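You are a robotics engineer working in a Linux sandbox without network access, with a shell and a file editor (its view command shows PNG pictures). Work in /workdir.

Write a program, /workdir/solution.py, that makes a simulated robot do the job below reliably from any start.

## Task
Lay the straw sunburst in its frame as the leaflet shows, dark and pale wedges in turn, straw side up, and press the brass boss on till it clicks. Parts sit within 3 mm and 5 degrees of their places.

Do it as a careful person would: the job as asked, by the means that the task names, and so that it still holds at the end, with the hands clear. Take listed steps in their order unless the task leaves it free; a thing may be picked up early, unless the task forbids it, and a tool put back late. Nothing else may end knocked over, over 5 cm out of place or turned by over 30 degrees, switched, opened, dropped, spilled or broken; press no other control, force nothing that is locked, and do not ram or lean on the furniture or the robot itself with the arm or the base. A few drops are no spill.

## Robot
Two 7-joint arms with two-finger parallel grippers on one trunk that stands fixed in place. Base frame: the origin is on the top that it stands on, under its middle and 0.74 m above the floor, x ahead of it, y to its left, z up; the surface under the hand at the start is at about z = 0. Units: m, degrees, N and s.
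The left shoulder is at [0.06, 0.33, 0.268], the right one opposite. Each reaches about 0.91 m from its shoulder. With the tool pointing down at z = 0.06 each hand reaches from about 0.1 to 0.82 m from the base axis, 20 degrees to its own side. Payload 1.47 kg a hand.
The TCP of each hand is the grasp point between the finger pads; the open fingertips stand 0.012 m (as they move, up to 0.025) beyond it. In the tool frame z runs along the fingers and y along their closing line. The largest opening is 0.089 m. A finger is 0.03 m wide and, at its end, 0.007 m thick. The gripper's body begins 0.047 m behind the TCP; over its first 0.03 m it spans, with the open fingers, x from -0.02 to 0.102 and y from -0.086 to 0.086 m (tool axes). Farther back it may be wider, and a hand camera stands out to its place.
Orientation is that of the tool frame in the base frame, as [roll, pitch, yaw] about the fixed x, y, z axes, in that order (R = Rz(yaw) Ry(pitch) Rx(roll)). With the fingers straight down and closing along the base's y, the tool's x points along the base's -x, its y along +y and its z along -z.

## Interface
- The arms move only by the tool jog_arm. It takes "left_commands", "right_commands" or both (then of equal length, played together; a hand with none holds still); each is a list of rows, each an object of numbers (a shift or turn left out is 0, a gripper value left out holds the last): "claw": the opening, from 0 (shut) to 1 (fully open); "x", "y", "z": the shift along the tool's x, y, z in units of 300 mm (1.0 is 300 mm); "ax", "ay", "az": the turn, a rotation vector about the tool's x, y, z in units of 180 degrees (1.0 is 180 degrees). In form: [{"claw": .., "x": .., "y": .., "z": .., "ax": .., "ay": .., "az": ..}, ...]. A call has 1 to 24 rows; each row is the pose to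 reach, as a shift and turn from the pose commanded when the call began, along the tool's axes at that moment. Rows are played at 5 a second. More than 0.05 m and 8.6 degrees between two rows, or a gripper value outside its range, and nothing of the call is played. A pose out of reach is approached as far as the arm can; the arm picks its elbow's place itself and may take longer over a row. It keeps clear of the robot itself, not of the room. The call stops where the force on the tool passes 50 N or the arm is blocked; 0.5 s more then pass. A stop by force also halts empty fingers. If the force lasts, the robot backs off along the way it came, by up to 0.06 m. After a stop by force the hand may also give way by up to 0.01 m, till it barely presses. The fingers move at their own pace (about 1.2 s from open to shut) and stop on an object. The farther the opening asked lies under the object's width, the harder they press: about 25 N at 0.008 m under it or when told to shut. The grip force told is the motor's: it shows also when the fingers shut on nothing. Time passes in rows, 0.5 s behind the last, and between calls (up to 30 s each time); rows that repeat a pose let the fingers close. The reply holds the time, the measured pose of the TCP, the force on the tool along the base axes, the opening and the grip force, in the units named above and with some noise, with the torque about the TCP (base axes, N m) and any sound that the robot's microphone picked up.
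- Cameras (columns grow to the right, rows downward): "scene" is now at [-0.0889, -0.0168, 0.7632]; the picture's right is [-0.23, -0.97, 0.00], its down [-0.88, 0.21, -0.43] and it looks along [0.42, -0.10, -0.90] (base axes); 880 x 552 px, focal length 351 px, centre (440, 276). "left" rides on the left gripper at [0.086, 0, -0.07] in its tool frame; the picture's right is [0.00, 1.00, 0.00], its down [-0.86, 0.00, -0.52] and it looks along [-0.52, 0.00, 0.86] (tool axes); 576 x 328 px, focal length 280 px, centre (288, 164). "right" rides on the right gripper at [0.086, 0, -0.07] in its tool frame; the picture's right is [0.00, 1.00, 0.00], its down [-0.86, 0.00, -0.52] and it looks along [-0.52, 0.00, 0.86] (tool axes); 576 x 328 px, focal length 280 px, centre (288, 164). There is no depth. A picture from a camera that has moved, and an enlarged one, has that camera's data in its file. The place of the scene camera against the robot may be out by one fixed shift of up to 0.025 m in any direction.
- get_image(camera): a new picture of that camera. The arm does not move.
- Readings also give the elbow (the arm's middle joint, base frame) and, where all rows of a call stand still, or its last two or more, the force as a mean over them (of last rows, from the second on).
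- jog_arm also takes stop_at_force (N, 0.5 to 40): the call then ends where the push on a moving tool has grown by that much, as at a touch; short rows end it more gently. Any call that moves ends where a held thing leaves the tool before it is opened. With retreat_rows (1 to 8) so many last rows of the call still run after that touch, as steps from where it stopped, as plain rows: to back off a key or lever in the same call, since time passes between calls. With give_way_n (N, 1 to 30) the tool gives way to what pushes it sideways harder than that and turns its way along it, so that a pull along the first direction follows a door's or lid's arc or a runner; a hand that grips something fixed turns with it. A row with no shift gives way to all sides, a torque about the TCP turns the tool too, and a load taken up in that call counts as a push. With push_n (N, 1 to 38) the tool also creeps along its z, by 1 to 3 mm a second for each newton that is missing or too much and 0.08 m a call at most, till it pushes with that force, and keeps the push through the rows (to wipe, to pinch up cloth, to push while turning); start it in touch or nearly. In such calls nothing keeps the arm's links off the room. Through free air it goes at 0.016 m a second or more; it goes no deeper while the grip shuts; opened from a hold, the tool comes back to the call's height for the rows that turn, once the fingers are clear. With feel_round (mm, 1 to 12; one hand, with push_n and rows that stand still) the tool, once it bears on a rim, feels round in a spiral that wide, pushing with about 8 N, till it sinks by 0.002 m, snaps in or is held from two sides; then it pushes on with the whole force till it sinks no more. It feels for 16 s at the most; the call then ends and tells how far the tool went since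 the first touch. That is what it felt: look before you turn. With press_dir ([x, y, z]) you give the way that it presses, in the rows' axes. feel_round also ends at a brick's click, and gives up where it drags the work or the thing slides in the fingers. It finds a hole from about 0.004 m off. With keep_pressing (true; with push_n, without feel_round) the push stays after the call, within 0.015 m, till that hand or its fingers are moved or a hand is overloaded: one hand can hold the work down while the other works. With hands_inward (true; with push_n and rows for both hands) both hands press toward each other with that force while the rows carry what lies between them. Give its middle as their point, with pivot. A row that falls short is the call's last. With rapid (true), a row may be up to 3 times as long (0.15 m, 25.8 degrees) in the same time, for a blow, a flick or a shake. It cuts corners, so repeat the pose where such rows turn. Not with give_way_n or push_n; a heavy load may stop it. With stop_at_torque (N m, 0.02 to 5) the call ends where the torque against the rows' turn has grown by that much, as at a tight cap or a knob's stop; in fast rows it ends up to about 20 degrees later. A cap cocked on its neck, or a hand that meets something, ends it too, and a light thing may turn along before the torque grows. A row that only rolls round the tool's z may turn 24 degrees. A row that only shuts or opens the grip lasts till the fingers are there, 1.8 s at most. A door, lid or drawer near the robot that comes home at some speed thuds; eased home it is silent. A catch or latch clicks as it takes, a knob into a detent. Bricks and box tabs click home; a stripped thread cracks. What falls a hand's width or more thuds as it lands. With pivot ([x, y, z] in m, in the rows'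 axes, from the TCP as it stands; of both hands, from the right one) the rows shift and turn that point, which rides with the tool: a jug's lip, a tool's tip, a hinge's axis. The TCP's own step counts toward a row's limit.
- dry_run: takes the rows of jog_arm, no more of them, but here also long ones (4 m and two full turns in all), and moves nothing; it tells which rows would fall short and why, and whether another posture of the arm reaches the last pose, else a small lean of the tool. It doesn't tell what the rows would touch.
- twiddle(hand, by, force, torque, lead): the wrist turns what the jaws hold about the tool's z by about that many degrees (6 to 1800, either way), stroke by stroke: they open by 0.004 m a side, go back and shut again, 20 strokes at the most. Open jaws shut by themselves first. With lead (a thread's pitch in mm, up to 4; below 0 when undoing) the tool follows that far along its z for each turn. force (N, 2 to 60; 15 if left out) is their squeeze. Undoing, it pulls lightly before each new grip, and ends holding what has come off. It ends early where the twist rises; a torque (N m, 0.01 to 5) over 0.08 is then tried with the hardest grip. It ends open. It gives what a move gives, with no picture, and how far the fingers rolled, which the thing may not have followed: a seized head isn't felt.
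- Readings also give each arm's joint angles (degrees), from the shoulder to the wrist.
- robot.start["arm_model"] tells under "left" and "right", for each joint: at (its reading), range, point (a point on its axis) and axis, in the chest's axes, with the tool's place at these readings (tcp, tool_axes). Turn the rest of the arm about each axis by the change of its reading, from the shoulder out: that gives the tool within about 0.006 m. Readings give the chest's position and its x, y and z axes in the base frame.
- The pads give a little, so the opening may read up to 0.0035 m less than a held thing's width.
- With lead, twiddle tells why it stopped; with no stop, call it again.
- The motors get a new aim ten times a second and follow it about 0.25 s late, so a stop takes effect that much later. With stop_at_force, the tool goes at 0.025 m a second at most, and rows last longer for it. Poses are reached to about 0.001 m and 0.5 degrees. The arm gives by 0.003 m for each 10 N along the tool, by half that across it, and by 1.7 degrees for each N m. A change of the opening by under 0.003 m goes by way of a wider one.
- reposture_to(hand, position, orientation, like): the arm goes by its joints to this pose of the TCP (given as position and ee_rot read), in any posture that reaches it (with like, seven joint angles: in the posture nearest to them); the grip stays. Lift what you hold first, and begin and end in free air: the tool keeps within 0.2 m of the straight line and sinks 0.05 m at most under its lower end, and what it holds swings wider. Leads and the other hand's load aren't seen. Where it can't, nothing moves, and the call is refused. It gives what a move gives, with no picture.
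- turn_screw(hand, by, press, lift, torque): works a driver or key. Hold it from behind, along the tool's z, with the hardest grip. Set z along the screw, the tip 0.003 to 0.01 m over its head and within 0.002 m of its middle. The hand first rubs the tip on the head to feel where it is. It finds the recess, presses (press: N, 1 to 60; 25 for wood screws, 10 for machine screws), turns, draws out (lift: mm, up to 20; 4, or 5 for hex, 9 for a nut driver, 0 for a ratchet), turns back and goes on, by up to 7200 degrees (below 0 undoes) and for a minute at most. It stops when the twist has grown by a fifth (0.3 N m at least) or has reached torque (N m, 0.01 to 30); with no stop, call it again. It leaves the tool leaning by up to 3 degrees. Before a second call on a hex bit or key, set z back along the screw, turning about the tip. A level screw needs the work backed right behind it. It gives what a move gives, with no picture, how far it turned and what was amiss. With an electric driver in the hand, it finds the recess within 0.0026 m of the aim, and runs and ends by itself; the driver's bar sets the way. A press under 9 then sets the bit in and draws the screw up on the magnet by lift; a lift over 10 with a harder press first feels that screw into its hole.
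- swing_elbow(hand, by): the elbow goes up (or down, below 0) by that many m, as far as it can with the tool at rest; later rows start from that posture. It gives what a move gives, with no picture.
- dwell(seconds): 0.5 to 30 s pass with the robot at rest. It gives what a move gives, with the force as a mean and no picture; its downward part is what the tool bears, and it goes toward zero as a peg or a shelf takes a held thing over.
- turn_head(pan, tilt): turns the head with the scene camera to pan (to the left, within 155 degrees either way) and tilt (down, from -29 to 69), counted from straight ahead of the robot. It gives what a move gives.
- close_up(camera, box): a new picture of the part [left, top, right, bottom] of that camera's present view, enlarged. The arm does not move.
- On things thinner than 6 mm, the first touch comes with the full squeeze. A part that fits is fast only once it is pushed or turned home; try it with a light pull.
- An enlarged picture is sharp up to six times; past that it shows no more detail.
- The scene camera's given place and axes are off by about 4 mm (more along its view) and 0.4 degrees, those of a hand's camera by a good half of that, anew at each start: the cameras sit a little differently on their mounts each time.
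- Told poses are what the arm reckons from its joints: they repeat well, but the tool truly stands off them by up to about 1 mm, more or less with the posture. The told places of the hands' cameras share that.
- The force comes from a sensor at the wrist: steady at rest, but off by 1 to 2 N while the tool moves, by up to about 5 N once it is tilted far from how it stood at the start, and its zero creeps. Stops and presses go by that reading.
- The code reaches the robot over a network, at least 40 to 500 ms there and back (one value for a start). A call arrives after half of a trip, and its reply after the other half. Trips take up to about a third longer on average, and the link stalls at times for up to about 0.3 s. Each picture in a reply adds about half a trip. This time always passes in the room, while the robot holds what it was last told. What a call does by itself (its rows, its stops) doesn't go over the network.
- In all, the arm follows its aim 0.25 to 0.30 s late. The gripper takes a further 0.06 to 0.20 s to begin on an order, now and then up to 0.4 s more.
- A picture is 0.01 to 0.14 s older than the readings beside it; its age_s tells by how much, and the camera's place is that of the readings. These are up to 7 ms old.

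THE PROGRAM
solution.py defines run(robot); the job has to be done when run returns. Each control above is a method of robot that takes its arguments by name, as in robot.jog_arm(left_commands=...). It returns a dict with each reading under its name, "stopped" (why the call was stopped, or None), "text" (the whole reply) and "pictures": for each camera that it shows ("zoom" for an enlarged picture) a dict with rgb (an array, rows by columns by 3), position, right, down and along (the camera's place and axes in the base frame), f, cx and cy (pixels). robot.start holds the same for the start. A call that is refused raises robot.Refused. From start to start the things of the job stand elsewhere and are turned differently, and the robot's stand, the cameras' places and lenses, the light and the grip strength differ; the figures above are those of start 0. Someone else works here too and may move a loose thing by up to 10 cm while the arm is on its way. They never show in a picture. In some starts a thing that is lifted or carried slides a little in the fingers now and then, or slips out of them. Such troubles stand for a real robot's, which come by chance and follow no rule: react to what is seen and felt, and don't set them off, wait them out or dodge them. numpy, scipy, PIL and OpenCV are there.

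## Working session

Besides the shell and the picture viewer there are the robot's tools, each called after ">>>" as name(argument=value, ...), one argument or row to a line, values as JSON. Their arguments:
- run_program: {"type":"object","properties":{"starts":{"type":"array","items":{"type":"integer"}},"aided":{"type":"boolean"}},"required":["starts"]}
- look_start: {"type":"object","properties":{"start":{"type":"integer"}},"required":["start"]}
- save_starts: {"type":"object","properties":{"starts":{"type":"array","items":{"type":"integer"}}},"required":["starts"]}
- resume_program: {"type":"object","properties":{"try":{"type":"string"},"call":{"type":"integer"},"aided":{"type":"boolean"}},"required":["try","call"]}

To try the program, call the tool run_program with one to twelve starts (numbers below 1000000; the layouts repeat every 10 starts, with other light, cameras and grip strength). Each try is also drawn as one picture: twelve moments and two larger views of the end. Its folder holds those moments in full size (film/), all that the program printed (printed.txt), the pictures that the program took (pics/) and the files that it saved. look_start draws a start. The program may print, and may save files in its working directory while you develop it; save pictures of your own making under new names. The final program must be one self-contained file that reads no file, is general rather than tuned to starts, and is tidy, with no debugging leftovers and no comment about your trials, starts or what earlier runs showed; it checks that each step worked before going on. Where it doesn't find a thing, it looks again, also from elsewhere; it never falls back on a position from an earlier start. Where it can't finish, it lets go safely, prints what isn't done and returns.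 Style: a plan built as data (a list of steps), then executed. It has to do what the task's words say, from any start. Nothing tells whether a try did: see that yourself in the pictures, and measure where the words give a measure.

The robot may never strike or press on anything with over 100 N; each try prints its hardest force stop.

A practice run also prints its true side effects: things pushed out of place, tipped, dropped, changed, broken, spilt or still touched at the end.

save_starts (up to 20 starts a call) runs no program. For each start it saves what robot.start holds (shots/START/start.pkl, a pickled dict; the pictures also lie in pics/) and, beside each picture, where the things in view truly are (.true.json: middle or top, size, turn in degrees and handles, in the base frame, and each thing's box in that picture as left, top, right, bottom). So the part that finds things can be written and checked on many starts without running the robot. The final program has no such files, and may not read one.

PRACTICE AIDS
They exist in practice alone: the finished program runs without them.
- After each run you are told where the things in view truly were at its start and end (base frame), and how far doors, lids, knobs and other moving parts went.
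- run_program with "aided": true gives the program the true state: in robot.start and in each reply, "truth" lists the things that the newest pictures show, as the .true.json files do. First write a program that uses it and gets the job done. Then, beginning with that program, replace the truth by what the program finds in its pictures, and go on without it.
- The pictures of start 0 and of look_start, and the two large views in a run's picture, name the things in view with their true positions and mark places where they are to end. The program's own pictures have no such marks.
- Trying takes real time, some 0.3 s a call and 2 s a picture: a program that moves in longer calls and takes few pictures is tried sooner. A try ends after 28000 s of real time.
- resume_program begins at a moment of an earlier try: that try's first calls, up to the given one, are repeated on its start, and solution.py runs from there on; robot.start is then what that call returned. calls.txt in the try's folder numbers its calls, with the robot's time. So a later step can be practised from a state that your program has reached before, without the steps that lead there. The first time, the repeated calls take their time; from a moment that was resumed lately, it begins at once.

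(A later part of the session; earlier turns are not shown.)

```bash
cd /workdir && cat src/d_find.py
```

```text
# ---------------------------------------------------------------------------------------------
# Finding the parts, the frame and the leaflet
# ---------------------------------------------------------------------------------------------

def straw_mask(picture):
    r, g, b = picture.smooth.transpose(2, 0, 1)
    return (g - r > 0.14 * g + 4) & (b - r > 0.10 * b + 4) & (b < 1.55 * g)


def brass_mask(picture):
    r, g, b = picture.smooth.transpose(2, 0, 1)
    yellow = (g - b > 0.62 * g + 4) & (g > 0.60 * r) & (g < 1.1 * r)
    rib = int(0.0018 * picture.focal / picture.eye[2])
    return grown(~grown(~yellow, rib), rib)


def mask_for(picture, shape):
    return brass_mask(picture) if shape is BOSS else straw_mask(picture)


def wood_mask(picture):
    r, g, b = picture.smooth.transpose(2, 0, 1)
    return (r > 1.12 * b + 2) & (r > 1.05 * g)


def glare_mask(picture):
    r, g, b = picture.smooth.transpose(2, 0, 1)
    return (np.minimum(r, b) > 150) & (r < 1.12 * b)


@dataclass(eq=False)
class Sighting:
    """A loose part. `doubt` is about how far its outline may be from the true one.

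    A stray has just been traced and may lie anyhow; all others lie flat and upright on the table.
    """
    shape: object
    place: np.ndarray
    doubt: float
    stray: bool = False

    @property
    def scene(self):
        return [(self.shape.solid, self.place)]

    def overlaps(self, other):
        outline = carried(self.place, stacked(dotted(self.shape.outline, 0.005), 0.005))
        return apart(self.place, other.place) < 0.02 or room_for(outline, other.scene) < -0.003


class OutlineMatcher:
    """Lays outlines of level parts over a colour mask."""

    CAP, HIDDEN = 0.004, 0.002

    def __init__(self, picture, mask, hidden):
        self.picture, self.mask, self.hidden = picture, mask, hidden
        border = grown(mask, 1) & ~mask & ~hidden
        distance = cv2.distanceTransform((~border).astype(np.uint8), cv2.DIST_L2, cv2.DIST_MASK_PRECISE)
        self.distance = np.where(mask, 0.5 - distance, 0.5 + distance)

    def misfits(self, shape, trials):
        """The misfit of a shape at each trial (x, y, yaw), and the share of its outline that is hidden."""
        corners = shape.outline[:, 0] + 1j * shape.outline[:, 1]
        sides = np.roll(corners, -1) - corners
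        counts = np.ceil(np.abs(sides) / 0.008).astype(int)
        points = np.concatenate([c + s * (np.arange(n) + 0.5) / n for c, s, n in zip(corners, sides, counts)])
        turn = np.exp(1j * np.radians(trials[:, 2:]))
        points = points * turn + trials[:, :1] + 1j * trials[:, 1:2]
        outward = -1j * np.repeat(sides, counts) * turn
        facing = (outward.conj() * (complex(*self.picture.eye[:2]) - points)).real > 0
        points = np.stack([points.real, points.imag, ~facing * shape.height], -1)
        pixels = self.picture.project(points)
        where = [pixels[..., 1] - 0.5, pixels[..., 0] - 0.5]
        size = np.linalg.norm(points[:, :1] - self.picture.eye, axis=-1) / self.picture.focal
        off = np.minimum(np.abs(map_coordinates(self.distance, where, order=1)) * size, self.CAP)
        unseen = map_coordinates(self.hidden, where, order=0, cval=True)
        return np.where(unseen, self.HIDDEN, off).mean(1), unseen.mean(1)

    def off_tone(self, shape, place):
        """From 0 to 1, how far a wedge's top is too pale or too dark for its shape."""
        pixels = self.picture.project(carried(place, stacked(dotted(0.6 * shape.outline, 0.004), shape.height)))
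        colours = sampled(self.picture.smooth, pixels)[map_coordinates(self.mask, pixels.T[::-1] - 0.5, order=0)]
        if shape is BOSS or not len(colours):
            return 0.0
        paleness = np.median(colours[:, 0] / colours[:, 1]) - 0.5
        return np.clip(-10 * paleness if shape.pale else 10 * paleness, 0.0, 1.0)

    def best(self, shape, spots):
        """The best fit of a shape with its middle at or near one of some spots."""
        yaws = [0.0] if shape is BOSS else np.arange(0.0, 360.0, 8.0)
        trials = np.array([(x, y, yaw) for x, y in spots for yaw in yaws])
        trials = trials[np.argsort(self.misfits(shape, trials)[0])[:6]]
        moves = np.array(list(product((0, -1, 1), repeat=3))) * (0.003, 0.003, 3.0)
        for size in (1.0, 1.0, 1.0, 0.5, 0.5, 0.25, 0.25):
            around = trials[:, None] + moves * size
            misfit = self.misfits(shape, around.reshape(-1, 3))[0].reshape(len(trials), -1)
            trials = around[np.arange(len(trials)), misfit.argmin(1)]
        misfit, hidden = self.misfits(shape, trials)
        x, y, yaw = trials[misfit.argmin()]
        place = pose(x, y, 0.0, yaw)
        pixel = np.linalg.norm(self.picture.eye - place[:3, 3]) / self.picture.focal
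        sighting = Sighting(shape, place, misfit.min() + 0.4 * pixel + 0.001 * self.off_tone(shape, place))
        return sighting, hidden[misfit.argmin()]


def find_parts(picture, shapes, ignore, may_lie_at):
    """The parts of some shapes (wedges, or the boss) on the table, but for what `ignore` covers."""
    covered = picture.cover(ignore + picture.fingers, 2)
    mask = mask_for(picture, shapes[0]) & ~covered
    glare = grown(glare_mask(picture), 2) & ~mask
    matcher, wood = OutlineMatcher(picture, mask, covered | glare), wood_mask(picture)
    found, left = [], mask | (glare & ~covered & grown(mask, int(0.015 * picture.focal / picture.eye[2])))
    count, labels = cv2.connectedComponents(left.astype(np.uint8))
    for label in np.flatnonzero(np.bincount(labels[mask], minlength=count) >= 12):
        blob = labels == label
        ring = grown(blob, 5) & ~grown(blob, 2) & ~matcher.hidden
        if (ring & wood).sum() <= 0.5 * ring.sum():
            continue
        for _ in range(3):
            points = picture.on_level(np.argwhere(blob & left)[:, ::-1] + 0.5, 0.007)
            area = (np.linalg.norm(points - picture.eye, axis=1) ** 2).sum() / picture.focal ** 2
            if not 0.0004 < area < 0.014 or len(points) < 12 or not may_lie_at(points.mean(0)):
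                break
            middle = points.mean(0)
            spots = np.vstack([np.unique(np.round(points[:, :2] / 0.008), axis=0) * 0.008, middle[:2]])
            spots = spots[np.argsort(np.linalg.norm(spots - middle[:2], axis=1))[:25 if area < 0.005 else 200]]
            best, hidden = min((matcher.best(shape, spots) for shape in shapes), key=lambda fit: fit[0].doubt)
            inside = picture.cover(best.scene) & ~covered
            if (inside & left).sum() <= 0.6 * inside.sum():
                break
            left &= ~grown(inside, 2)
            if best.doubt < 0.0037:
                found.append(Sighting(best.shape, best.place, best.doubt + 0.004 * hidden))
    return found


def is_gone(picture, part, ignore):
    """Whether a picture shows bare wood where a part lay."""
    if not picture.inside(picture.project(carried(part.place, part.shape.solid.corners))).all():
        return False
    outline = picture.cover(part.scene)
    bare = wood_mask(picture) & ~mask_for(picture, part.shape) & ~picture.cover(ignore + picture.fingers, 2)
    return (outline & bare).sum() > 0.7 * outline.sum()


def straw_share(pictures, shape, place, scene):
    """How much of a wedge's top shows straw, of what some pictures show of it."""
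    points = carried(place, np.vstack([stacked(dotted(size * shape.outline, 0.004), shape.height) for size in (0.3, 0.6)]))
    straw = []
    for picture in pictures:
        pixels = picture.project(points)
        shown = picture.inside(pixels, 2) & (picture.expected(scene, pixels)[0] > np.linalg.norm(points - picture.eye, axis=1) - 0.001)
        columns, rows = pixels[shown].astype(int).T
        straw += list(straw_mask(picture)[rows, columns][~grown(glare_mask(picture), 6)[rows, columns]])
    return np.mean(straw) if straw else 0.0


MAP_STEP = 0.004
MAP_X, MAP_Y = np.meshgrid(np.arange(0.0, 0.9, MAP_STEP), np.arange(-0.8, 0.8, MAP_STEP), indexing="ij")


def best_places(picture, level, borders, yaws):
    """The poses, best first, at which a level figure is brighter inside than outside all its borders.

    Each border is a line from one point to another, with the inside on its left.
    """
    pixels = picture.project(np.stack([MAP_X, MAP_Y, np.full_like(MAP_X, level)], -1))
    view = np.log(sampled(picture.smooth, pixels).mean(-1) + 20).astype(np.float32)
    span = np.ceil(np.abs(borders).max() * 1.5 / MAP_STEP)
    u, v = np.meshgrid(*[np.arange(-span, span + 1) * MAP_STEP] * 2, indexing="ij")
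    results = []
    for yaw in yaws:
        scores = []
        for (ax, ay), (bx, by) in borders:
            line = complex(bx - ax, by - ay)
            local = ((u + 1j * v) * np.exp(-1j * np.radians(yaw)) - complex(ax, ay)) * abs(line) / line
            strip = (local.real > 0) & (local.real < abs(line)) & (np.abs(local.imag) < 0.016)
            inner, outer = strip & (local.imag > 0), strip & (local.imag <= 0)
            scores.append(cv2.filter2D(view, -1, np.float32(inner / inner.sum() - outer / outer.sum())))
        score = np.min(scores, axis=0)
        spot = np.unravel_index(score.argmax(), score.shape)
        results.append((score[spot], pose(MAP_X[spot], MAP_Y[spot], 0, yaw)))
    return [place for _, place in sorted(results, key=lambda result: -result[0])]


def find_body(picture, solids, guesses, lift):
    """The best fit from some guesses, or None. The camera's height may be off by `lift`."""
    spread = (0.02, 0.02, lift, 1e-3, 1e-3, 10.0)
    fit = max((fit_pose([picture], whole(solids), guess, spread=spread, reaches=(10, 6, 4, 3, 2))
               for guess in guesses), key=lambda fit: fit.count)
    return fit.place if fit.support > 0.62 and fit.count > 40 else None


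def find_frame(picture, lift=1e-6):
    """The empty frame, by its light floor within a dark rim."""
    corners = rectangle(-HALF_X, HALF_X, -HALF_Y, HALF_Y)
    borders = list(zip(corners, np.roll(corners, -1, axis=0)))
    return find_body(picture, FRAME_SOLIDS, best_places(picture, FLOOR, borders, range(-90, 90, 4))[:3], lift)


def find_leaflet(picture):
    """The leaflet, by its white lower margin on the dark table."""
    corners = [(0.02, LEAFLET_HALF), (0, LEAFLET_HALF), (0, 0), (0, -LEAFLET_HALF), (0.02, -LEAFLET_HALF)]
    borders = list(zip(corners, corners[1:]))
    return find_body(picture, [LEAFLET], best_places(picture, 0.0, borders, range(-42, 43, 3))[:4], 0.002)
```

```bash
cd /workdir && sed -n 1,400p src/g_job.py
```

```text
# ---------------------------------------------------------------------------------------------
# The job
# ---------------------------------------------------------------------------------------------

HUB = "hub"                 # the boss's place, as a cell's number is a wedge's
LOOK_RISE = 0.07            # a part is looked at from this far above its grip
CARRY_HEIGHT = 0.042        # of a carried part's underside: just over the hub's pin
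RELEASE = 0.005             # the fingers open by this much to let go
HEAD_VIEWS = ((0, 64), (-15, 58), (15, 58), (-30, 64), (30, 64))
SEARCH_PLACES = [pose(x, y) for y in (-0.62, -0.42, -0.14, 0.14, 0.38) for x in (0.20, 0.48)]
SPARE_PLACES = [pose(x, y) for x in np.arange(0.14, 0.55, 0.02) for y in np.arange(-0.62, 0.39, 0.02)]
MEETING_PLACES = [pose(x, y, 0.16) for y in (0.08, 0.02, 0.14) for x in (0.34, 0.39)]


@dataclass
class Hold:
    """A part in a hand: the lie that it is to be put down in, its pose in the tool's axes, and the opening."""
    arm: Arm
    shape: object
    lie: int
    held: np.ndarray
    opening: float

    @property
    def place(self):
        return self.arm.tool @ self.held

    @property
    def bottom(self):
        return carried(self.place, self.shape.solid.corners)[:, 2].min()

    @property
    def points(self):
        return np.vstack([hand_points(self.opening), part_points(self.shape, self.held)])

    def tool_for(self, place):
        return place @ inverse(self.held)


@dataclass
class Choice:
    """How a part is to be taken."""
    arm: Arm
    grip: Grip
    tool: np.ndarray
    opening: float
    cost: float

    @property
    def view(self):
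        return backed(self.tool, LOOK_RISE)

    @property
    def in_view(self):
        away = step_between(self.arm.tool, self.view)
        return np.linalg.norm(away[:3]) < 0.025 and np.linalg.norm(away[3:]) < 20


class Job:
    """What is known of the table, and the steps that work on it."""

    def __init__(self, robot):
        self.robot = robot
        self.arms = [Arm(robot, "right"), Arm(robot, "left")]
        self.frame = self.leaflet = self.hold = None
        self.frame_in_scene = None      # the frame's pose as the scene camera has it
        self.loose = []                 # sightings of the parts that lie on the table
        self.lead = None                # where the part in work was last, if it has gone astray
        self.laid = {}                  # by cell, each laid wedge's pose in the frame's axes
        self.boss_on = False

    # -- What stands where

    def obstacles(self):
        """The tall things that the hands have to keep off."""
        scene = POLE + [(ARM_FOOT, arm.base) for arm in self.arms]
        if self.leaflet is not None:
            scene += [(LEAFLET, self.leaflet), (WALL, pose(*self.leaflet[:2, 3]))]
        return scene

    def panel(self):
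        """The frame with the wedges laid so far, in the frame's axes."""
        return whole(FRAME_SOLIDS) + [(shape_for(cell).solid, place) for cell, place in self.laid.items()]

    def low_things(self, arm, but=None):
        return moved(self.panel(), arm.frame) + [(part.shape.solid, part.place) for part in self.loose if part is not but]

    def hand_room(self, tool, opening, around):
        """How far the hand stays off the tall things, and its body off the table and what lies around."""
        local = hand_points(opening)
        body = carried(tool, local[local[:, 2] < -0.04])
        low = min(body[:, 2].min(), room_for(body, around)) if body[:, 2].min() < 0.06 else np.inf
        return min(low, room_for(carried(tool, local), self.obstacles()))

    def over_frame(self, point, margin=0.0):
        x, y, _ = carried(inverse(self.frame), point)
        return abs(x) < HALF_X + RIM_WIDTH + margin and abs(y) < HALF_Y + RIM_WIDTH + margin

    def on_open_table(self, point):
        """Whether a point is on the table, beside the frame and within a hand's reach."""
        near = any(apart(pose(*point), arm.base) < 0.8 for arm in self.arms)
        return near and point[0] > -0.12 and not self.over_frame(point)

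    def spare_places(self, arm, near):
        """Places close by where an arm could grip a part with ease, if nothing lay there."""
        return [spot for spot in SPARE_PLACES if 0.25 < apart(spot, arm.base) < 0.7 and apart(spot, near) < 0.35
                and not self.over_frame(spot[:3, 3], 0.03)]

    def seat_for(self, cell, arm, held, frame):
        """The pose that a part is to have. The boss is round, so it is turned to suit the arm."""
        if cell == HUB:
            return pose(*frame[:2, 3], frame[2, 3] + HUB_TOP, arm.bearing(frame) - yaw_of(inverse(held)))
        return frame @ seat_of(cell)

    def left_at(self, shape, place):
        """Remember where a part was left. Unless it lies plainly on the table, it will have to be traced."""
        if place[2, 2] > 0.98 and place[2, 3] < 0.005 and self.on_open_table(place[:3, 3]):
            self.lead = None
            self.loose.append(Sighting(shape, pose(*place[:2, 3], 0.0, yaw_of(place)), 0.003))
        else:
            self.lead = place

    # -- Getting about

    def way_to(self, arm, goal, opening=None):
        """The poses that take a hand, with what it may hold, to a goal; or None."""
        laden = self.hold and self.hold.arm is arm
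        points = self.hold.points if laden else hand_points(max(arm.opening, opening or 0.0))
        return arm.route(goal, points, self.obstacles())

    def can_travel(self, arm, goal, *onward):
        way = self.way_to(arm, goal)
        return way is not None and arm.can_follow(way + list(onward), None)

    def travel(self, arm, goal, opening=None):
        way = self.way_to(arm, goal, opening)
        if way is None:
            raise Trouble(f"the {arm.side} hand has no clear way")
        if self.hold and self.hold.arm is arm: dev_drop(self, arm, way)  # DEV
        arm.move(way, opening, pace=0.03 if self.hold else 0.045)

    def straighten(self, arm, parked=False):
        """Bring an arm to a plain posture."""
        if not arm.parked:
            try:
                self.travel(arm, arm.base @ arm.REST)
            except Trouble:
                arm.move([at_height(arm.tool, arm.REST[2, 3])])
        arm.rest(parked)

    def park(self, but=None):
        """Swing the arms out to their sides."""
        for arm in reversed(self.arms):
            if arm is not but and not arm.parked:
                self.straighten(arm, parked=True)

    def use(self, arm):
        self.park(but=arm)
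        if arm.parked or arm.askew:
            self.straighten(arm)

    def arms_for(self, place):
        """Both arms, the better one for a place first. The right one is nearer the frame."""
        return sorted(self.arms, key=lambda arm: apart(arm.base, place) - 0.12 * arm.sign)

    # -- Looking

    def scene_picture(self):
        return Picture(self.robot.get_image(camera="scene")["pictures"]["scene"])

    def overviews(self):
        """Pictures of the whole table from all three cameras, with the arms out of the way."""
        self.park()
        picture = self.scene_picture()
        picture.camera = self.frame @ inverse(self.frame_in_scene) @ picture.camera
        yield picture
        for arm in self.arms:
            yield arm.look()

    def look_at(self, place, height=0.20, twists=(0, 90, -90, 135, -135)):
        """A picture of a place from the better hand's camera."""
        arm = self.arms_for(place)[0]
        self.use(arm)
        distance = np.clip(apart(arm.base, place), 0.26, 0.68)
        for back, aside, twist in product((0.0, 0.05, 0.10, 0.15), (0, 20, -20, 40, -40), twists):
            view = arm.base @ pose(yaw=arm.bearing(place) + aside) @ hand_at(distance - back, 0, height, twist)
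            if (arm.may_reach(view) and room_for(carried(view, hand_points(FULL_OPENING)), self.obstacles()) > 0.025
                    and self.can_travel(arm, view)):
                self.travel(arm, view, FULL_OPENING)
                return arm.look()
        raise Trouble("a place can't be looked at")

    def look_round(self, place):
        """Pictures of a place from three sides."""
        side, pictures = 1 if self.arms_for(place)[0].twist(self.arms_for(place)[0].tool) < 0 else -1, []
        for twist in (90 * side, 0, -90 * side):
            with suppress(Trouble):
                pictures.append(self.look_at(place, 0.14, (twist, twist + 30, twist - 30)))
        return pictures or [self.look_at(place)]

    def note(self, picture):
        """Bring the list of loose parts up to date with a picture; returns the parts in it."""
        fixed = [(LEAFLET, self.leaflet)] + moved(self.panel(), self.frame)
        found = [part for shapes in (SHAPES, [BOSS]) for part in find_parts(picture, shapes, fixed, self.on_open_table)]
        kept = [old for old in self.loose if not is_gone(picture, old, fixed)
                and not any(new.overlaps(old) and new.doubt < max(old.doubt, 0.0012) for new in found)]
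        self.loose = kept + [new for new in found if not any(new.overlaps(old) for old in kept)]
        dev_stock(self, picture, found)  # DEV
        return found

    def search(self):
        """More and more pictures of the table."""
        yield from self.overviews()
        doubtful = sorted((part for part in self.loose if part.doubt > 0.0012), key=lambda part: -part.doubt)
        for place in SEARCH_PLACES + [part.place for part in doubtful]:
            with suppress(Trouble):
                yield self.look_at(place)

    def track_down(self, shape, lead, known):
        """A stray part near some place, or None. With `known`, the loose parts are taken to be where they were seen."""
        pictures, arm = self.look_round(lead), self.arms_for(lead)[0]
        scene = self.low_things(arm) if known else moved(self.panel(), arm.frame)
        dev_case(self, pictures, shape, lead, arm)  # DEV
        place = trace(pictures, shape, lead, scene)
        self.lead = place
        if place is None:
            return None
        part = Sighting(shape, place, 0.001, stray=True)
        self.loose = [other for other in self.loose if not part.overlaps(other) or place[2, 3] > 0.008]
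        return part

    def find(self, shape):
        """A part of some shape: the stray, if there is one, or else a loose one, searched for if need be."""
        if self.lead is not None and (stray := self.track_down(shape, self.lead, known=True)):
            return stray
        pictures = self.search()
        while not any(part.shape is shape for part in self.loose) and (picture := next(pictures, None)):
            self.note(picture)
        if parts := [part for part in self.loose if part.shape is shape]:
            return min(parts, key=lambda part: part.doubt)
        for lead in [self.frame] + SEARCH_PLACES:
            with suppress(Trouble):
                if stray := self.track_down(shape, lead, known=False):
                    return stray
        raise Impasse("the part isn't to be seen")

    def inspect(self, picture, part):
        """Measure a part in a picture from close by, wherever near its old place it is now."""
        found, panel = self.note(picture), moved(self.panel(), self.frame)
        guesses = [new for new in found if new.shape is part.shape and apart(new.place, part.place) < 0.15]
        for guess in sorted(guesses, key=lambda guess: apart(guess.place, part.place)) + [part]:
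            fit = fit_pose([picture], whole([part.shape.solid]), guess.place, panel)
            rivals = [fit_pose([picture], whole([new.shape.solid]), new.place, panel).support + 0.1
                      for new in found if new.shape is not part.shape and new.overlaps(guess)]
            dev('fit', fit.support, fit.count, mm(step_between(guess.place, fit.place)), rivals)  # DEV
            if fit.support > max([0.7 if guess is part else 0.55] + rivals) and fit.count > 15:
                seen = Sighting(part.shape, fit.place, 0.0005)
                self.loose = [other for other in self.loose if not other.overlaps(seen)] + [seen]
                return seen
        self.loose = [other for other in self.loose if other is not part]
        raise Trouble("it isn't where it was")

    def frame_in(self, picture, arm, rest):
        """The frame's pose as one picture of a hand camera shows it."""
        fit = fit_pose([picture], self.panel(), arm.frame, rest, (0.002, 0.002, 0.001, 0.05, 0.05, 0.5), (4, 3, 2))
        dev('frame', fit.support, fit.count, mm(step_between(arm.frame, fit.place)))  # DEV
        return fit.place if fit.support > 0.45 and fit.count > 60 and apart(fit.place, arm.frame) < 0.003 else arm.frame

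    def measure_hold(self):
        """Measure how the part lies in the fingers; returns the frame's pose in the same picture."""
        hold, arm = self.hold, self.hold.arm
        self.check_hold()
        picture, panel = arm.look(), moved(self.panel(), arm.frame)
        slide = (hold.opening - arm.opening) / hold.shape.taper
        usual = 0.5 if hold.shape is BOSS else 0.85 if abs(slide) > 0.0012 else 0.68
        fit = fit_held(picture, hold.shape.solid, hold.place @ pose(x=slide), panel, usual)
        dev('held', fit.support, fit.count, mm(step_between(hold.place, fit.place)), 'tilt', tilt_of(fit.place), 'op', arm.opening * 1e3)  # DEV
        if fit.support < 0.45:
            raise Trouble("it can't be made out in the fingers")
        hold.held, hold.opening = inverse(arm.tool) @ fit.place, arm.opening
        return self.frame_in(picture, arm, [(hold.shape.solid, fit.place)])

    # -- Taking a part

    def choices(self, arm, part, cell, purpose, tried):
        """The grips that an arm may have room and reach for, best first."""
        around, panel, choices = self.low_things(arm, but=part), moved(self.panel(), arm.frame), []
        for grip in grips_for(part.shape, lie_of(part.shape, part.place), purpose):
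            tool = part.place @ grip.tool
            ends = [tool, self.seat_for(cell, arm, grip.held, arm.frame) @ grip.tool] if purpose == LAY else [tool]
            crowded = any(apart(tool, other.base) < 0.2 for other in self.arms if other is not arm)
            if crowded or not all(arm.may_reach(end) for end in ends):
                continue
            hand = self.hand_room(tool, grip.span + 0.012, around)
            if hand < 0.006 or carried(tool, finger_points(grip.span))[:, 2].min() < 0.0005:
                continue
            opening, room = opening_for(tool, grip.span, around)
            seat_room = finger_room(ends[1], grip.span + RELEASE, panel) if purpose == LAY else np.inf
            if room < 0.0012 or seat_room < 0.0003:
                continue
            wants = [(0.004 - room) / 0.001, (0.002 - seat_room) / 0.001, (0.02 - hand) / 0.005,
                     (0.215 - arm.stretch(tool)) / 0.008, 2 * sum(old.grip is grip for old in tried)]
            wants += [(abs(arm.twist(end)) - 140) / 15 for end in ends]
            choices.append(Choice(arm, grip, tool, opening, grip.cost + np.maximum(wants, 0).sum()))
        # What one grip can't reach, most of the others at the same attitude can't either.
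        ranks = Counter()
        for choice in sorted(choices, key=lambda choice: choice.cost):
            choice.cost += ranks[choice.grip.attitude]
            ranks[choice.grip.attitude] += 1
        return sorted(choices, key=lambda choice: choice.cost)[:20]

    def bears_out(self, choice, part, cell):
        """Whether a dry run finds that the hand can take a part and, if it is to, lay it."""
        arm, grip, hand = choice.arm, choice.grip, hand_points(choice.opening)
        way, lifted, onward = arm.route(choice.view, hand, self.obstacles()), raised(choice.tool, CARRY_HEIGHT), []
        if grip.purpose == LAY:
            seat = self.seat_for(cell, arm, grip.held, arm.frame)
            points = np.vstack([hand, part_points(part.shape, grip.held)])
            onward = arm.route(at_height(seat, CARRY_HEIGHT) @ grip.tool, points, self.obstacles(), lifted)
            onward = onward and onward + [seat @ grip.tool]
        return way is not None and onward is not None and arm.can_follow(way + [choice.tool, lifted] + onward, choice.opening)

    def choose(self, part, cell, tried, before=None):
        """The best way to take a part, or None. An earlier choice is kept to if it is still good."""
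        first = LAY if lie_of(part.shape, part.place) == UPRIGHT else TURN_OVER
        failures = Counter((old.grip.purpose, old.arm) for old in tried if apart(old.tool, part.place) < 0.06)
        arms = sorted(self.arms_for(part.place), key=lambda arm: apart(arm.base, part.place) < 0.225)
        kinds = sorted(product((first, SHIFT), arms), key=lambda kind: failures[kind] // 2)
        if before:
            kinds.sort(key=lambda kind: kind != (before.grip.purpose, before.arm))
        for purpose, arm in kinds:
            choices = self.choices(arm, part, cell, purpose, tried)
            if before:
                choices.sort(key=lambda choice: choice.cost - 2 * (choice.grip.attitude == before.grip.attitude))
            dev('choices', arm.side, purpose, len(choices))  # DEV
            for afresh in (False, True) if choices else ():
                if afresh:
                    self.straighten(arm)
                elif arm.parked or not choices[0].in_view:
                    self.use(arm)
                for choice in choices:
                    if self.bears_out(choice, part, cell):
                        dev('chosen', purpose, choice.cost, choice.grip.attitude, 'grip', mm(step_between(DOWN, choice.grip.tool))[:3], 'open', (choice.opening - choice.grip.span) * 1e3, 'twist', arm.twist(choice.tool))  # DEV
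                        return choice
                    dev('no', choice.cost, choice.grip.attitude)  # DEV
        return None

    def approach(self, part, cell, tried):
        """Bring a hand over a part; returns the part as seen from there, and the choice of grip if there is one."""
        choice = self.choose(part, cell, tried)
        for _ in range(0 if part.stray else 3):
            if choice:
                self.travel(choice.arm, choice.view, choice.opening)
            old, part = part, self.inspect(choice.arm.look() if choice else self.look_at(part.place, 0.14), part)
            choice = self.choose(part, cell, tried, choice if part.overlaps(old) else None)
            if not choice or choice.in_view:
                break
        if choice and not choice.in_view:
            self.travel(choice.arm, choice.view, choice.opening)
        return part, choice

    def disturb(self, part):
        """Till it is known better, a part that is about to be touched counts as astray."""
        self.loose, self.lead = [other for other in self.loose if other is not part], part.place

    def take(self, part, choice):
        """Grip a part and lift it."""
        arm, grip = choice.arm, choice.grip
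        arm.move([backed(choice.tool, 0.027)], choice.opening, pace=0.02)
        if abs(arm.opening - choice.opening) > 0.0015:
            arm.set_opening(choice.opening)
        arm.settle(backed(choice.tool, 0.025))
        self.disturb(part)
        if arm.feel_down(choice.tool, pace=0.003, force=4.0) > 0.0025:
            raise Trouble("the fingers met something on the way down")
        held = inverse(arm.tool) @ part.place
        arm.set_opening(0.0)
        dev('gripped', grip.span * 1e3, arm.opening * 1e3, mm(step_between(choice.tool, arm.tool)), arm.read('joint angles'))  # DEV
        if not (0.004 if grip.purpose == SHIFT else grip.span - 0.004) < arm.opening < grip.span + 0.004:
            arm.set_opening(choice.opening)
            raise Trouble("the fingers didn't get it")
        # The pads have drawn the part to the middle between them.
        held = grip.held if grip.purpose == SHIFT else pose(y=(grip.held - held)[1, 3]) @ held
        self.hold, self.lead = Hold(arm, part.shape, lie_of(part.shape, part.place), held, arm.opening), None
        arm.move([raised(arm.tool, max(CARRY_HEIGHT - self.hold.bottom, 0.015))], pace=0.012)
        self.check_hold()

    def holds_on(self):
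        return self.hold.arm.opening > max(0.004, self.hold.opening - 0.012)

    def check_hold(self):
        if not self.holds_on():
            raise Trouble("it has left the fingers")

    # -- Moving a part that can't be laid as it lies

    def drag(self, part):
        """Slide a part that no grip has room for, with the shut fingertips on its top."""
```

```bash
cd /workdir && sed -n 401,790p src/g_job.py
```

```text
        arm = self.arms_for(part.place)[0]
        self.use(arm)
        around, spots = self.low_things(arm, but=part), self.spare_places(arm, part.place)
        middle = carried(part.place, (0, 0, part.shape.height / 2))
        depth = part.shape.solid.entry(carried(inverse(part.place), middle + (0, 0, 1)), -part.place[2:3, :3])[0]
        top = middle + (0, 0, 1 - depth[0])
        shifts = np.array([np.r_[spot[:2, 3] - middle[:2], 0] for spot in spots])
        outline = part_points(part.shape, part.place)
        outline[:, 2] = outline[:, 2].min() + 0.004
        room = np.array([room_for(outline + share * shifts[:, None], around + self.obstacles())
                         for share in np.linspace(0, 1, 8)])
        merit = (np.minimum(room[-1], 0.025) + 3 * np.minimum(room.min(0) - np.minimum(room[0], 0.003), 0)
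                 - 0.08 * np.linalg.norm(shifts, axis=1))
        for shift, lean, twist in product(shifts[np.argsort(-merit)[:4]], (0, 12, 20, 28), (0, 90, -90, 45, -45, 135, -135)):
            tool = fingertips_on(top, pose(yaw=arm.bearing(part.place)) @ motion([0, 0, 0, 0, lean, 0]) @ hand_at(0, 0, 0, twist))
            way = list(takewhile(lambda step: arm.may_reach(step) and finger_room(step, 0.0, around) > 0.001
                                 and self.hand_room(step, 0.0, around) > 0.008,
                                 [tool] + in_steps([tool, pose(*shift) @ tool], 0.005)))
            if len(way) > 3 and self.can_travel(arm, raised(tool, LOOK_RISE), tool, way[-1]):
                break
        else:
            raise Trouble("no hand can get at it")
        dev('drag', top * 1e3, shift * 1e3, len(way), lean, twist)  # DEV
        self.travel(arm, raised(tool, LOOK_RISE), 0.0)
        arm.set_opening(0.0)
        arm.move([raised(tool, 0.012)], pace=0.015)
        self.disturb(part)
        rise = arm.feel_down(raised(tool, -0.005)) - 0.005
        arm.move([raised(tool, rise - 0.0015)])
        arm.move([raised(way[-1], rise - 0.0015)], pace=0.005, stop_at_force=10.0)
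        dev('dragged', rise * 1e3, arm.read('contact_force'))  # DEV
        arm.move([raised(arm.tool, LOOK_RISE)], pace=0.015)
        self.left_at(part.shape, way[-1] @ inverse(tool) @ part.place)

    def turn_over(self):
        """Pass the held wedge to the other hand, which takes it from the straw side."""
        hold, giver = self.hold, self.hold.arm
        taker = next(arm for arm in self.arms if arm is not giver)
        middle = carried(inverse(hold.held), finger_points(hold.opening))[:, 0].max() + 0.004 + PAD_HALF
        options = []
        for spot, end, heading in product(MEETING_PLACES, (0, 180), (0, 180)):
            grip, span = tool_on(hold.shape, UPRIGHT, middle, end, 0, deep_height(hold.shape))
            take = spot @ motion([0, 0, 0, 90 * taker.sign, 0, 0]) @ pose(yaw=heading) @ DOWN
            give = hold.tool_for(take @ inverse(grip))
            if give[2, 2] < 0.3:
                options.append((abs(giver.twist(give)) + abs(taker.twist(take)), grip, give, take))
        options.sort(key=lambda option: option[0] // 100)
        giver.move([at_height(giver.tool, MEETING_PLACES[0][2, 3])], pace=0.02)
        for _, grip, give, take in options:
            if self.can_travel(giver, give):
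                break
        else:
            raise Trouble("the hands have nowhere to meet")
        dev('turn over', hold.lie, middle * 1e3, mm(step_between(np.eye(4), give)), mm(step_between(np.eye(4), take)))  # DEV
        self.travel(giver, give)
        self.check_hold()
        take, opening = hold.place @ grip, min(span + 0.016, FULL_OPENING)
        try:
            self.straighten(taker)
            self.travel(taker, backed(take, 0.07), opening)
            taker.set_opening(opening)
            taker.move([backed(take, 0.025)], pace=0.012)
            taker.move([take], pace=0.003, stop_at_force=4.0)
            taker.set_opening(0.0)
            dev('taken', span * 1e3, taker.opening * 1e3, taker.read('contact_force'), giver.read('joint angles'), taker.read('joint angles'))  # DEV
            if taker.opening < span - 0.008:
                raise Trouble("the other hand didn't get it")
            self.hold = Hold(taker, hold.shape, UPRIGHT, inverse(grip), taker.opening)
        finally:
            free = taker if self.hold is hold else giver
            free.set_opening(min(max(free.opening, span) + 0.016, FULL_OPENING))
            free.move([backed(free.tool, 0.07)], pace=0.012)
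            self.straighten(free, parked=True)

    def set_aside(self):
        """Put the held part down on a free patch of the table, turned so that it can be gripped from either end."""
        hold, arm = self.hold, self.hold.arm
        lying = inverse(hold.held @ hold.shape.lies[hold.lie])
        spots = np.array([pose(*spot[:2, 3], 0, arm.bearing(spot) + twist - yaw_of(lying)) @ lying
                          for spot in self.spare_places(arm, arm.tool) for twist in (65, -65, 115, -115)])
        points = np.vstack([finger_points(hold.opening + 0.02)[::12], part_points(hold.shape, hold.held)[::2]])
        things = self.low_things(arm)
        room = np.minimum(room_for(carried_by_each(spots, points) * (1, 1, 0) + (0, 0, 0.004), things),
                          room_for(carried_by_each(spots, hand_points(hold.opening)[::3]), self.obstacles()) - 0.01)
        merit = np.minimum(room, 0.035) - 0.04 * np.linalg.norm(spots[:, :2, 3] - arm.tool[:2, 3], axis=1)
        for tool in spots[np.argsort(-merit)[:40]]:
            above = at_height(tool, max(arm.tool[2, 3], tool[2, 3] + CARRY_HEIGHT))
            if self.hand_room(tool, hold.opening, things) > 0.008 and self.can_travel(arm, above, tool):
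                dev('aside', mm(step_between(np.eye(4), tool @ hold.held)))  # DEV
                self.travel(arm, above)
                arm.move([raised(tool, 0.02)], pace=0.02)
                return self.put_down()
        raise Trouble("there is no room to put it down")

    # -- Letting go

    def release(self):
        """Let go and rise clear; returns where the part was left."""
        hold, arm = self.hold, self.hold.arm
        self.hold, self.lead = None, hold.place
        arm.set_opening(min(max(arm.opening, hold.opening) + RELEASE, FULL_OPENING))
        arm.move([raised(arm.tool, 0.024)], pace=0.006)
        arm.move([raised(arm.tool, 0.035)], FULL_OPENING, pace=0.012)
        return self.lead

    def put_down(self):
        """Lower the held part where it is till it bears, and let go."""
        hold, arm = self.hold, self.hold.arm
        left = arm.feel_down(raised(arm.tool, -hold.bottom - 0.004), pace=0.002)
        dev('put down', left * 1e3 - 4)  # DEV
        self.check_hold()
        self.left_at(hold.shape, self.release())

    def let_go(self):
        """Set a held part aside, if there is one, and get the hands clear of the table."""
        if self.hold:
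            hold, arm = self.hold, self.hold.arm
            arm.set_opening(0.0)
            with suppress(Trouble):
                self.check_hold()
                arm.move([raised(arm.tool, max(CARRY_HEIGHT - hold.bottom, 0.0))], pace=0.01)
                self.set_aside()
            if self.hold and self.holds_on():
                self.put_down()
            elif self.hold:
                dev('fallen', mm(step_between(np.eye(4), hold.place)))  # DEV
                self.hold, self.lead = None, hold.place
        for arm in self.arms:
            if arm.tool[2, 3] < 0.09:
                arm.move([at_height(arm.tool, 0.09)], pace=0.015)

    def retry(self, name, attempt, times=14):
        """Repeat an attempt till it tells that it is done."""
        for _ in range(times):
            try:
                self.let_go()
                if attempt():
                    return
            except Trouble as trouble:
                print(f"{name}: {trouble}.")
                dev('TROUBLE', trouble)  # DEV
        raise Impasse("all attempts failed")

    # -- Laying a part

    def bring(self, part, cell, tried):
        """Bring a part over its place; tells whether it is there, or has only been put where it is easier to take."""
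        dev('part', part.shape.name, mm(step_between(np.eye(4), part.place)), part.doubt * 1e3)  # DEV
        part, choice = self.approach(part, cell, tried)
        if not choice:
            self.drag(part)
            return False
        arm, grip = choice.arm, choice.grip
        tried.append(choice)
        self.take(part, choice)
        if grip.purpose == LAY:
            self.travel(arm, self.hold.tool_for(at_height(self.seat_for(cell, arm, grip.held, arm.frame), CARRY_HEIGHT)))
            return True
        if grip.purpose == TURN_OVER:
            self.turn_over()
        self.set_aside()
        return False

    def line_up(self, cell, frame, height, outward=0.0):
        """The tool's pose that holds the part at some height over its seat."""
        hold = self.hold
        seat = self.seat_for(cell, hold.arm, hold.held, frame) @ pose(x=outward)
        return hold.tool_for(raised(seat, height))

    def lower(self, cell, outward):
        """Lower the held wedge past the hub and the rim; returns how far above its seat it comes to rest."""
        arm, frame = self.hold.arm, self.measure_hold()
        over_hub, over_rim = HUB_TOP - FLOOR + 0.004, RIM_TOP - FLOOR + 0.003
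        seated = self.line_up(cell, frame, 0.0)
        if tilt_of(seated) > 6 or finger_room(seated, arm.opening + 0.003, moved(self.panel(), frame)) < -0.0005:
            raise Trouble("it has slid too far in the fingers")
        arm.settle(self.line_up(cell, frame, over_hub, outward + 0.0015))
        left = arm.feel_down(self.line_up(cell, frame, over_rim, outward + 0.0015), pace=0.002)
        if left > 0.002:
            return over_rim + left
        for _ in range(3):
            target = self.line_up(cell, self.measure_hold(), over_rim, outward)
            step = step_between(arm.tool, target)
            arm.settle(target)
            if np.linalg.norm(step[:2]) < 0.0025 and np.linalg.norm(step[3:]) < 1.5:
                break
        below = raised(target, -over_rim - 0.003)
        left = arm.feel_down(below) - 0.003
        if 0.0015 < left < 0.0045:
            dev('again', left * 1e3)  # DEV
            left = arm.feel_down(below, force=5.0) - 0.003
        dev('down', left * 1e3, outward * 1e3, mm(step_between(below, arm.tool)), arm.read('joint angles'))  # DEV
        return left

    def seat_wedge(self, cell):
        """Set the held wedge into its cell. Where it catches tells which way to shift it for the next go."""
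        arm, outward = self.hold.arm, -0.0003
        for _ in range(4):
            left = self.lower(cell, outward)
            if left < 0.0025:
                return
            on_rim = 0.0035 < left < RIM_TOP - FLOOR + 0.002
            outward = max(outward - 0.0006, -0.0012) if on_rim else outward + 0.0004
            arm.move([raised(arm.tool, max(CARRY_HEIGHT - 0.006 - FLOOR - left, 0.004))], pace=0.005)
        raise Trouble("it doesn't go down into its cell")

    def accept(self, cell, place, frame):
        """Tell whether a wedge at some pose lies in its cell, and if so, count it as laid."""
        corners = shape_for(cell).solid.corners
        off = carried(inverse(frame @ seat_of(cell)) @ place, corners) - corners
        dev('off seat', cell, np.abs(off).max(0) * 1e3)  # DEV
        if (np.abs(off) > (0.0025, 0.002, 0.0015)).any():
            return False
        self.laid[cell], self.lead = inverse(frame) @ place, None
        return True

    def check_wedge(self, cell, arm):
        """Look whether the wedge that was just let go lies in its cell."""
        picture, body = arm.look(), whole([shape_for(cell).solid])
        frame = self.frame_in(picture, arm, moved(body, arm.frame @ seat_of(cell)))
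        fit = fit_pose([picture], body, frame @ seat_of(cell), moved(self.panel(), frame),
                       (0.001, 0.001, 1e-6, 1e-3, 1e-3, 1.5), (5, 3, 2))
        dev('seated', cell, fit.support, fit.count, mm(step_between(frame @ seat_of(cell), fit.place)))  # DEV
        return fit.support > 0.6 and fit.count > 20 and self.accept(cell, fit.place, frame)

    def seat_boss(self):
        """Lower the held boss onto the hub's pin, feeling for it with a light push."""
        hold, arm = self.hold, self.hold.arm
        for each in self.arms:
            each.clicked = False
        for _ in range(3):
            for _ in range(2):
                frame = self.measure_hold()
                arm.settle(self.line_up(HUB, frame, PIN_TOP - HUB_TOP + 0.003))
            left = arm.feel_down(self.line_up(HUB, frame, 0.0))
            dev('boss down', left * 1e3)  # DEV
            if not arm.clicked:
                arm.play([arm.tool] * 10, push_n=8, feel_round=3)
            self.check_hold()
            dev('boss at', arm.reading['stopped'], mm(step_between(frame, hold.place)))  # DEV
            if arm.clicked or hold.bottom < HUB_TOP + 0.003 and apart(hold.place, frame) < 0.004:
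                return
            arm.move([at_height(arm.tool, arm.tool[2, 3] - hold.bottom + CARRY_HEIGHT)], pace=0.003)
        raise Trouble("it doesn't go onto the pin")

    # -- The plan's steps

    def survey(self):
        """Find the frame and the leaflet."""
        self.park()
        for pan, tilt in HEAD_VIEWS:
            self.robot.turn_head(pan=pan, tilt=tilt)
            picture = self.scene_picture()
            self.frame_in_scene = find_frame(picture, lift=0.03)
            if self.frame_in_scene is not None:
                picture.camera = raised(picture.camera, -self.frame_in_scene[2, 3])
                leaflet = find_leaflet(picture)
                if leaflet is not None:
                    self.frame, self.leaflet = at_height(self.frame_in_scene, 0.0), at_height(leaflet, 0.0)
                    return
        raise Impasse("the frame or the leaflet isn't to be seen")

    def sight_in(self, index):
        """Look at the frame from all round with one hand, which also tells how its camera truly sits."""
        arm = self.arms[index]
        self.use(arm)
        for extra in (0.0, 0.03, 0.06):
            pictures, frame = [], None
            for twist, aside, height in ((-135, 0, 0.15), (-45, 0.03, 0.10), (45, -0.03, 0.10), (135, 0, 0.10)):
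                centre = pose(*(self.frame if frame is None else frame)[:2, 3], 0, arm.bearing(self.frame) + twist)
                self.travel(arm, centre @ hand_at(0.03, aside, height + extra, 0), FULL_OPENING)
                pictures.append(arm.look())
                frame = find_frame(pictures[-1]) if frame is None else frame
            if frame is not None:
                fit, mount = calibrate(pictures, whole(FRAME_SOLIDS), frame, np.eye(4))
                dev('calibrated', arm.side, fit.support, fit.count, mm(step_between(np.eye(4), fit.place)), mm(step_between(np.eye(4), mount)))  # DEV
                if fit.support > 0.6:
                    arm.frame, arm.mount = fit.place, mount
                    self.leaflet = fit.place @ inverse(self.frame) @ self.leaflet
                    self.frame = fit.place
                    return
        raise Impasse(f"the {arm.side} hand's camera can't make out the frame")

    def take_stock(self):
        for picture in self.overviews():
            self.note(picture)

    def lay(self, cell):
        tried = []

        def attempt():
            part = self.find(shape_for(cell))
            if part.stray and self.accept(cell, part.place, self.arms_for(part.place)[0].frame):
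                return True
            if not self.bring(part, cell, tried):
                return False
            arm = self.hold.arm
            self.seat_wedge(cell)
            self.release()
            return self.check_wedge(cell, arm)

        dev('=====', cell)  # DEV
        self.retry(f"The wedge for cell {cell}", attempt)

    def check_panel(self):
        """Look whether each cell still shows straw all over; one that doesn't is laid again."""
        pictures, frame = self.look_round(self.frame), self.arms_for(self.frame)[0].frame
        panel = moved(self.panel(), frame)
        shares = {cell: straw_share(pictures, shape_for(cell), frame @ place, panel) for cell, place in self.laid.items()}
        dev('shares', np.array(list(shares.values())))  # DEV
        for cell in [cell for cell, share in shares.items() if share < 0.85]:
            self.lead = frame @ self.laid.pop(cell)
            self.lay(cell)

    def set_boss(self):
        """Put the boss on the hub's pin."""
        tried = []

        def attempt():
            part = self.find(BOSS)
            on_pin = part.stray and np.linalg.norm(part.place[:3, 3] - raised(self.frame, HUB_TOP)[:3, 3]) < 0.002
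            if not on_pin:
                if not self.bring(part, HUB, tried):
                    return False
                self.seat_boss()
                self.release()
            self.lead, self.boss_on = None, True
            return True

        dev('===== boss')  # DEV
        self.retry("The boss", attempt)

    def press_boss(self):
        """Press on the boss with shut fingers till it clicks. If it doesn't, it is put on anew."""
        def attempt():
            if not self.boss_on:
                self.set_boss()
            arm = self.arms_for(self.frame)[0]
            self.use(arm)
            home = hand_at(*arm.frame[:2, 3], HUB_TOP + BOSS_HEIGHT + tip_length(0.0), arm.bearing(arm.frame))
            self.travel(arm, raised(home, 0.04))
            arm.set_opening(0.0)
            arm.move([raised(home, 0.012)], pace=0.01)
            left = arm.feel_down(raised(home, -0.003)) - 0.003
            for force in (15, 25, 38) if -0.002 < left < 0.004 else ():
                arm.play([arm.tool] * 10, push_n=force)
                dev('press', force, left * 1e3, mm(step_between(home, arm.tool)), [a.clicked for a in self.arms])  # DEV
                if any(each.clicked for each in self.arms) and arm.tool[2, 3] - home[2, 3] < 0.001:
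                    arm.move([raised(home, 0.04)], pace=0.01)
                    return True
            self.lead, self.boss_on = raised(self.frame, HUB_TOP), False
            raise Trouble("it hasn't clicked")

        self.retry("The boss", attempt, times=3)

    def clear_hands(self):
        self.let_go()
        self.park()


# The leaflet's steps 2 to 5: the dark wedges first, then the pale ones between them.
LEAFLET_STEPS = ((1, 15, 13, 11), (7, 9, 3, 5), (2, 0, 14, 12), (4, 6, 8, 10))

PLAN = [("find the frame and the leaflet", Job.survey),
        ("sight in the left hand", Job.sight_in, 1),
        ("sight in the right hand", Job.sight_in, 0),
        ("find the parts", Job.take_stock),
        *[(f"lay the {'dark' if cell % 2 else 'pale'} wedge of cell {cell}", Job.lay, cell)
          for cells in LEAFLET_STEPS for cell in cells],
        ("check the panel", Job.check_panel),
        ("put the boss on", Job.set_boss),
        ("press the boss till it clicks", Job.press_boss),
        ("clear the hands", Job.clear_hands)]


def run(robot):
    robot = Spy(robot)  # DEV
    job = Job(robot)
    for index, (_, step, *arguments) in enumerate(PLAN):
        if dev_step(job, index): continue  # DEV
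        try:
            step(job, *arguments)
        except (Trouble, Impasse) as trouble:
            with suppress(Trouble):
                job.clear_hands()
            dev_time()  # DEV
            print(f"Stopped: {trouble}. Not done: {'; '.join(name for name, *_ in PLAN[index:])}.")
            return
    dev_time()  # DEV
    print("The sunburst is laid and the boss has clicked home.")
```

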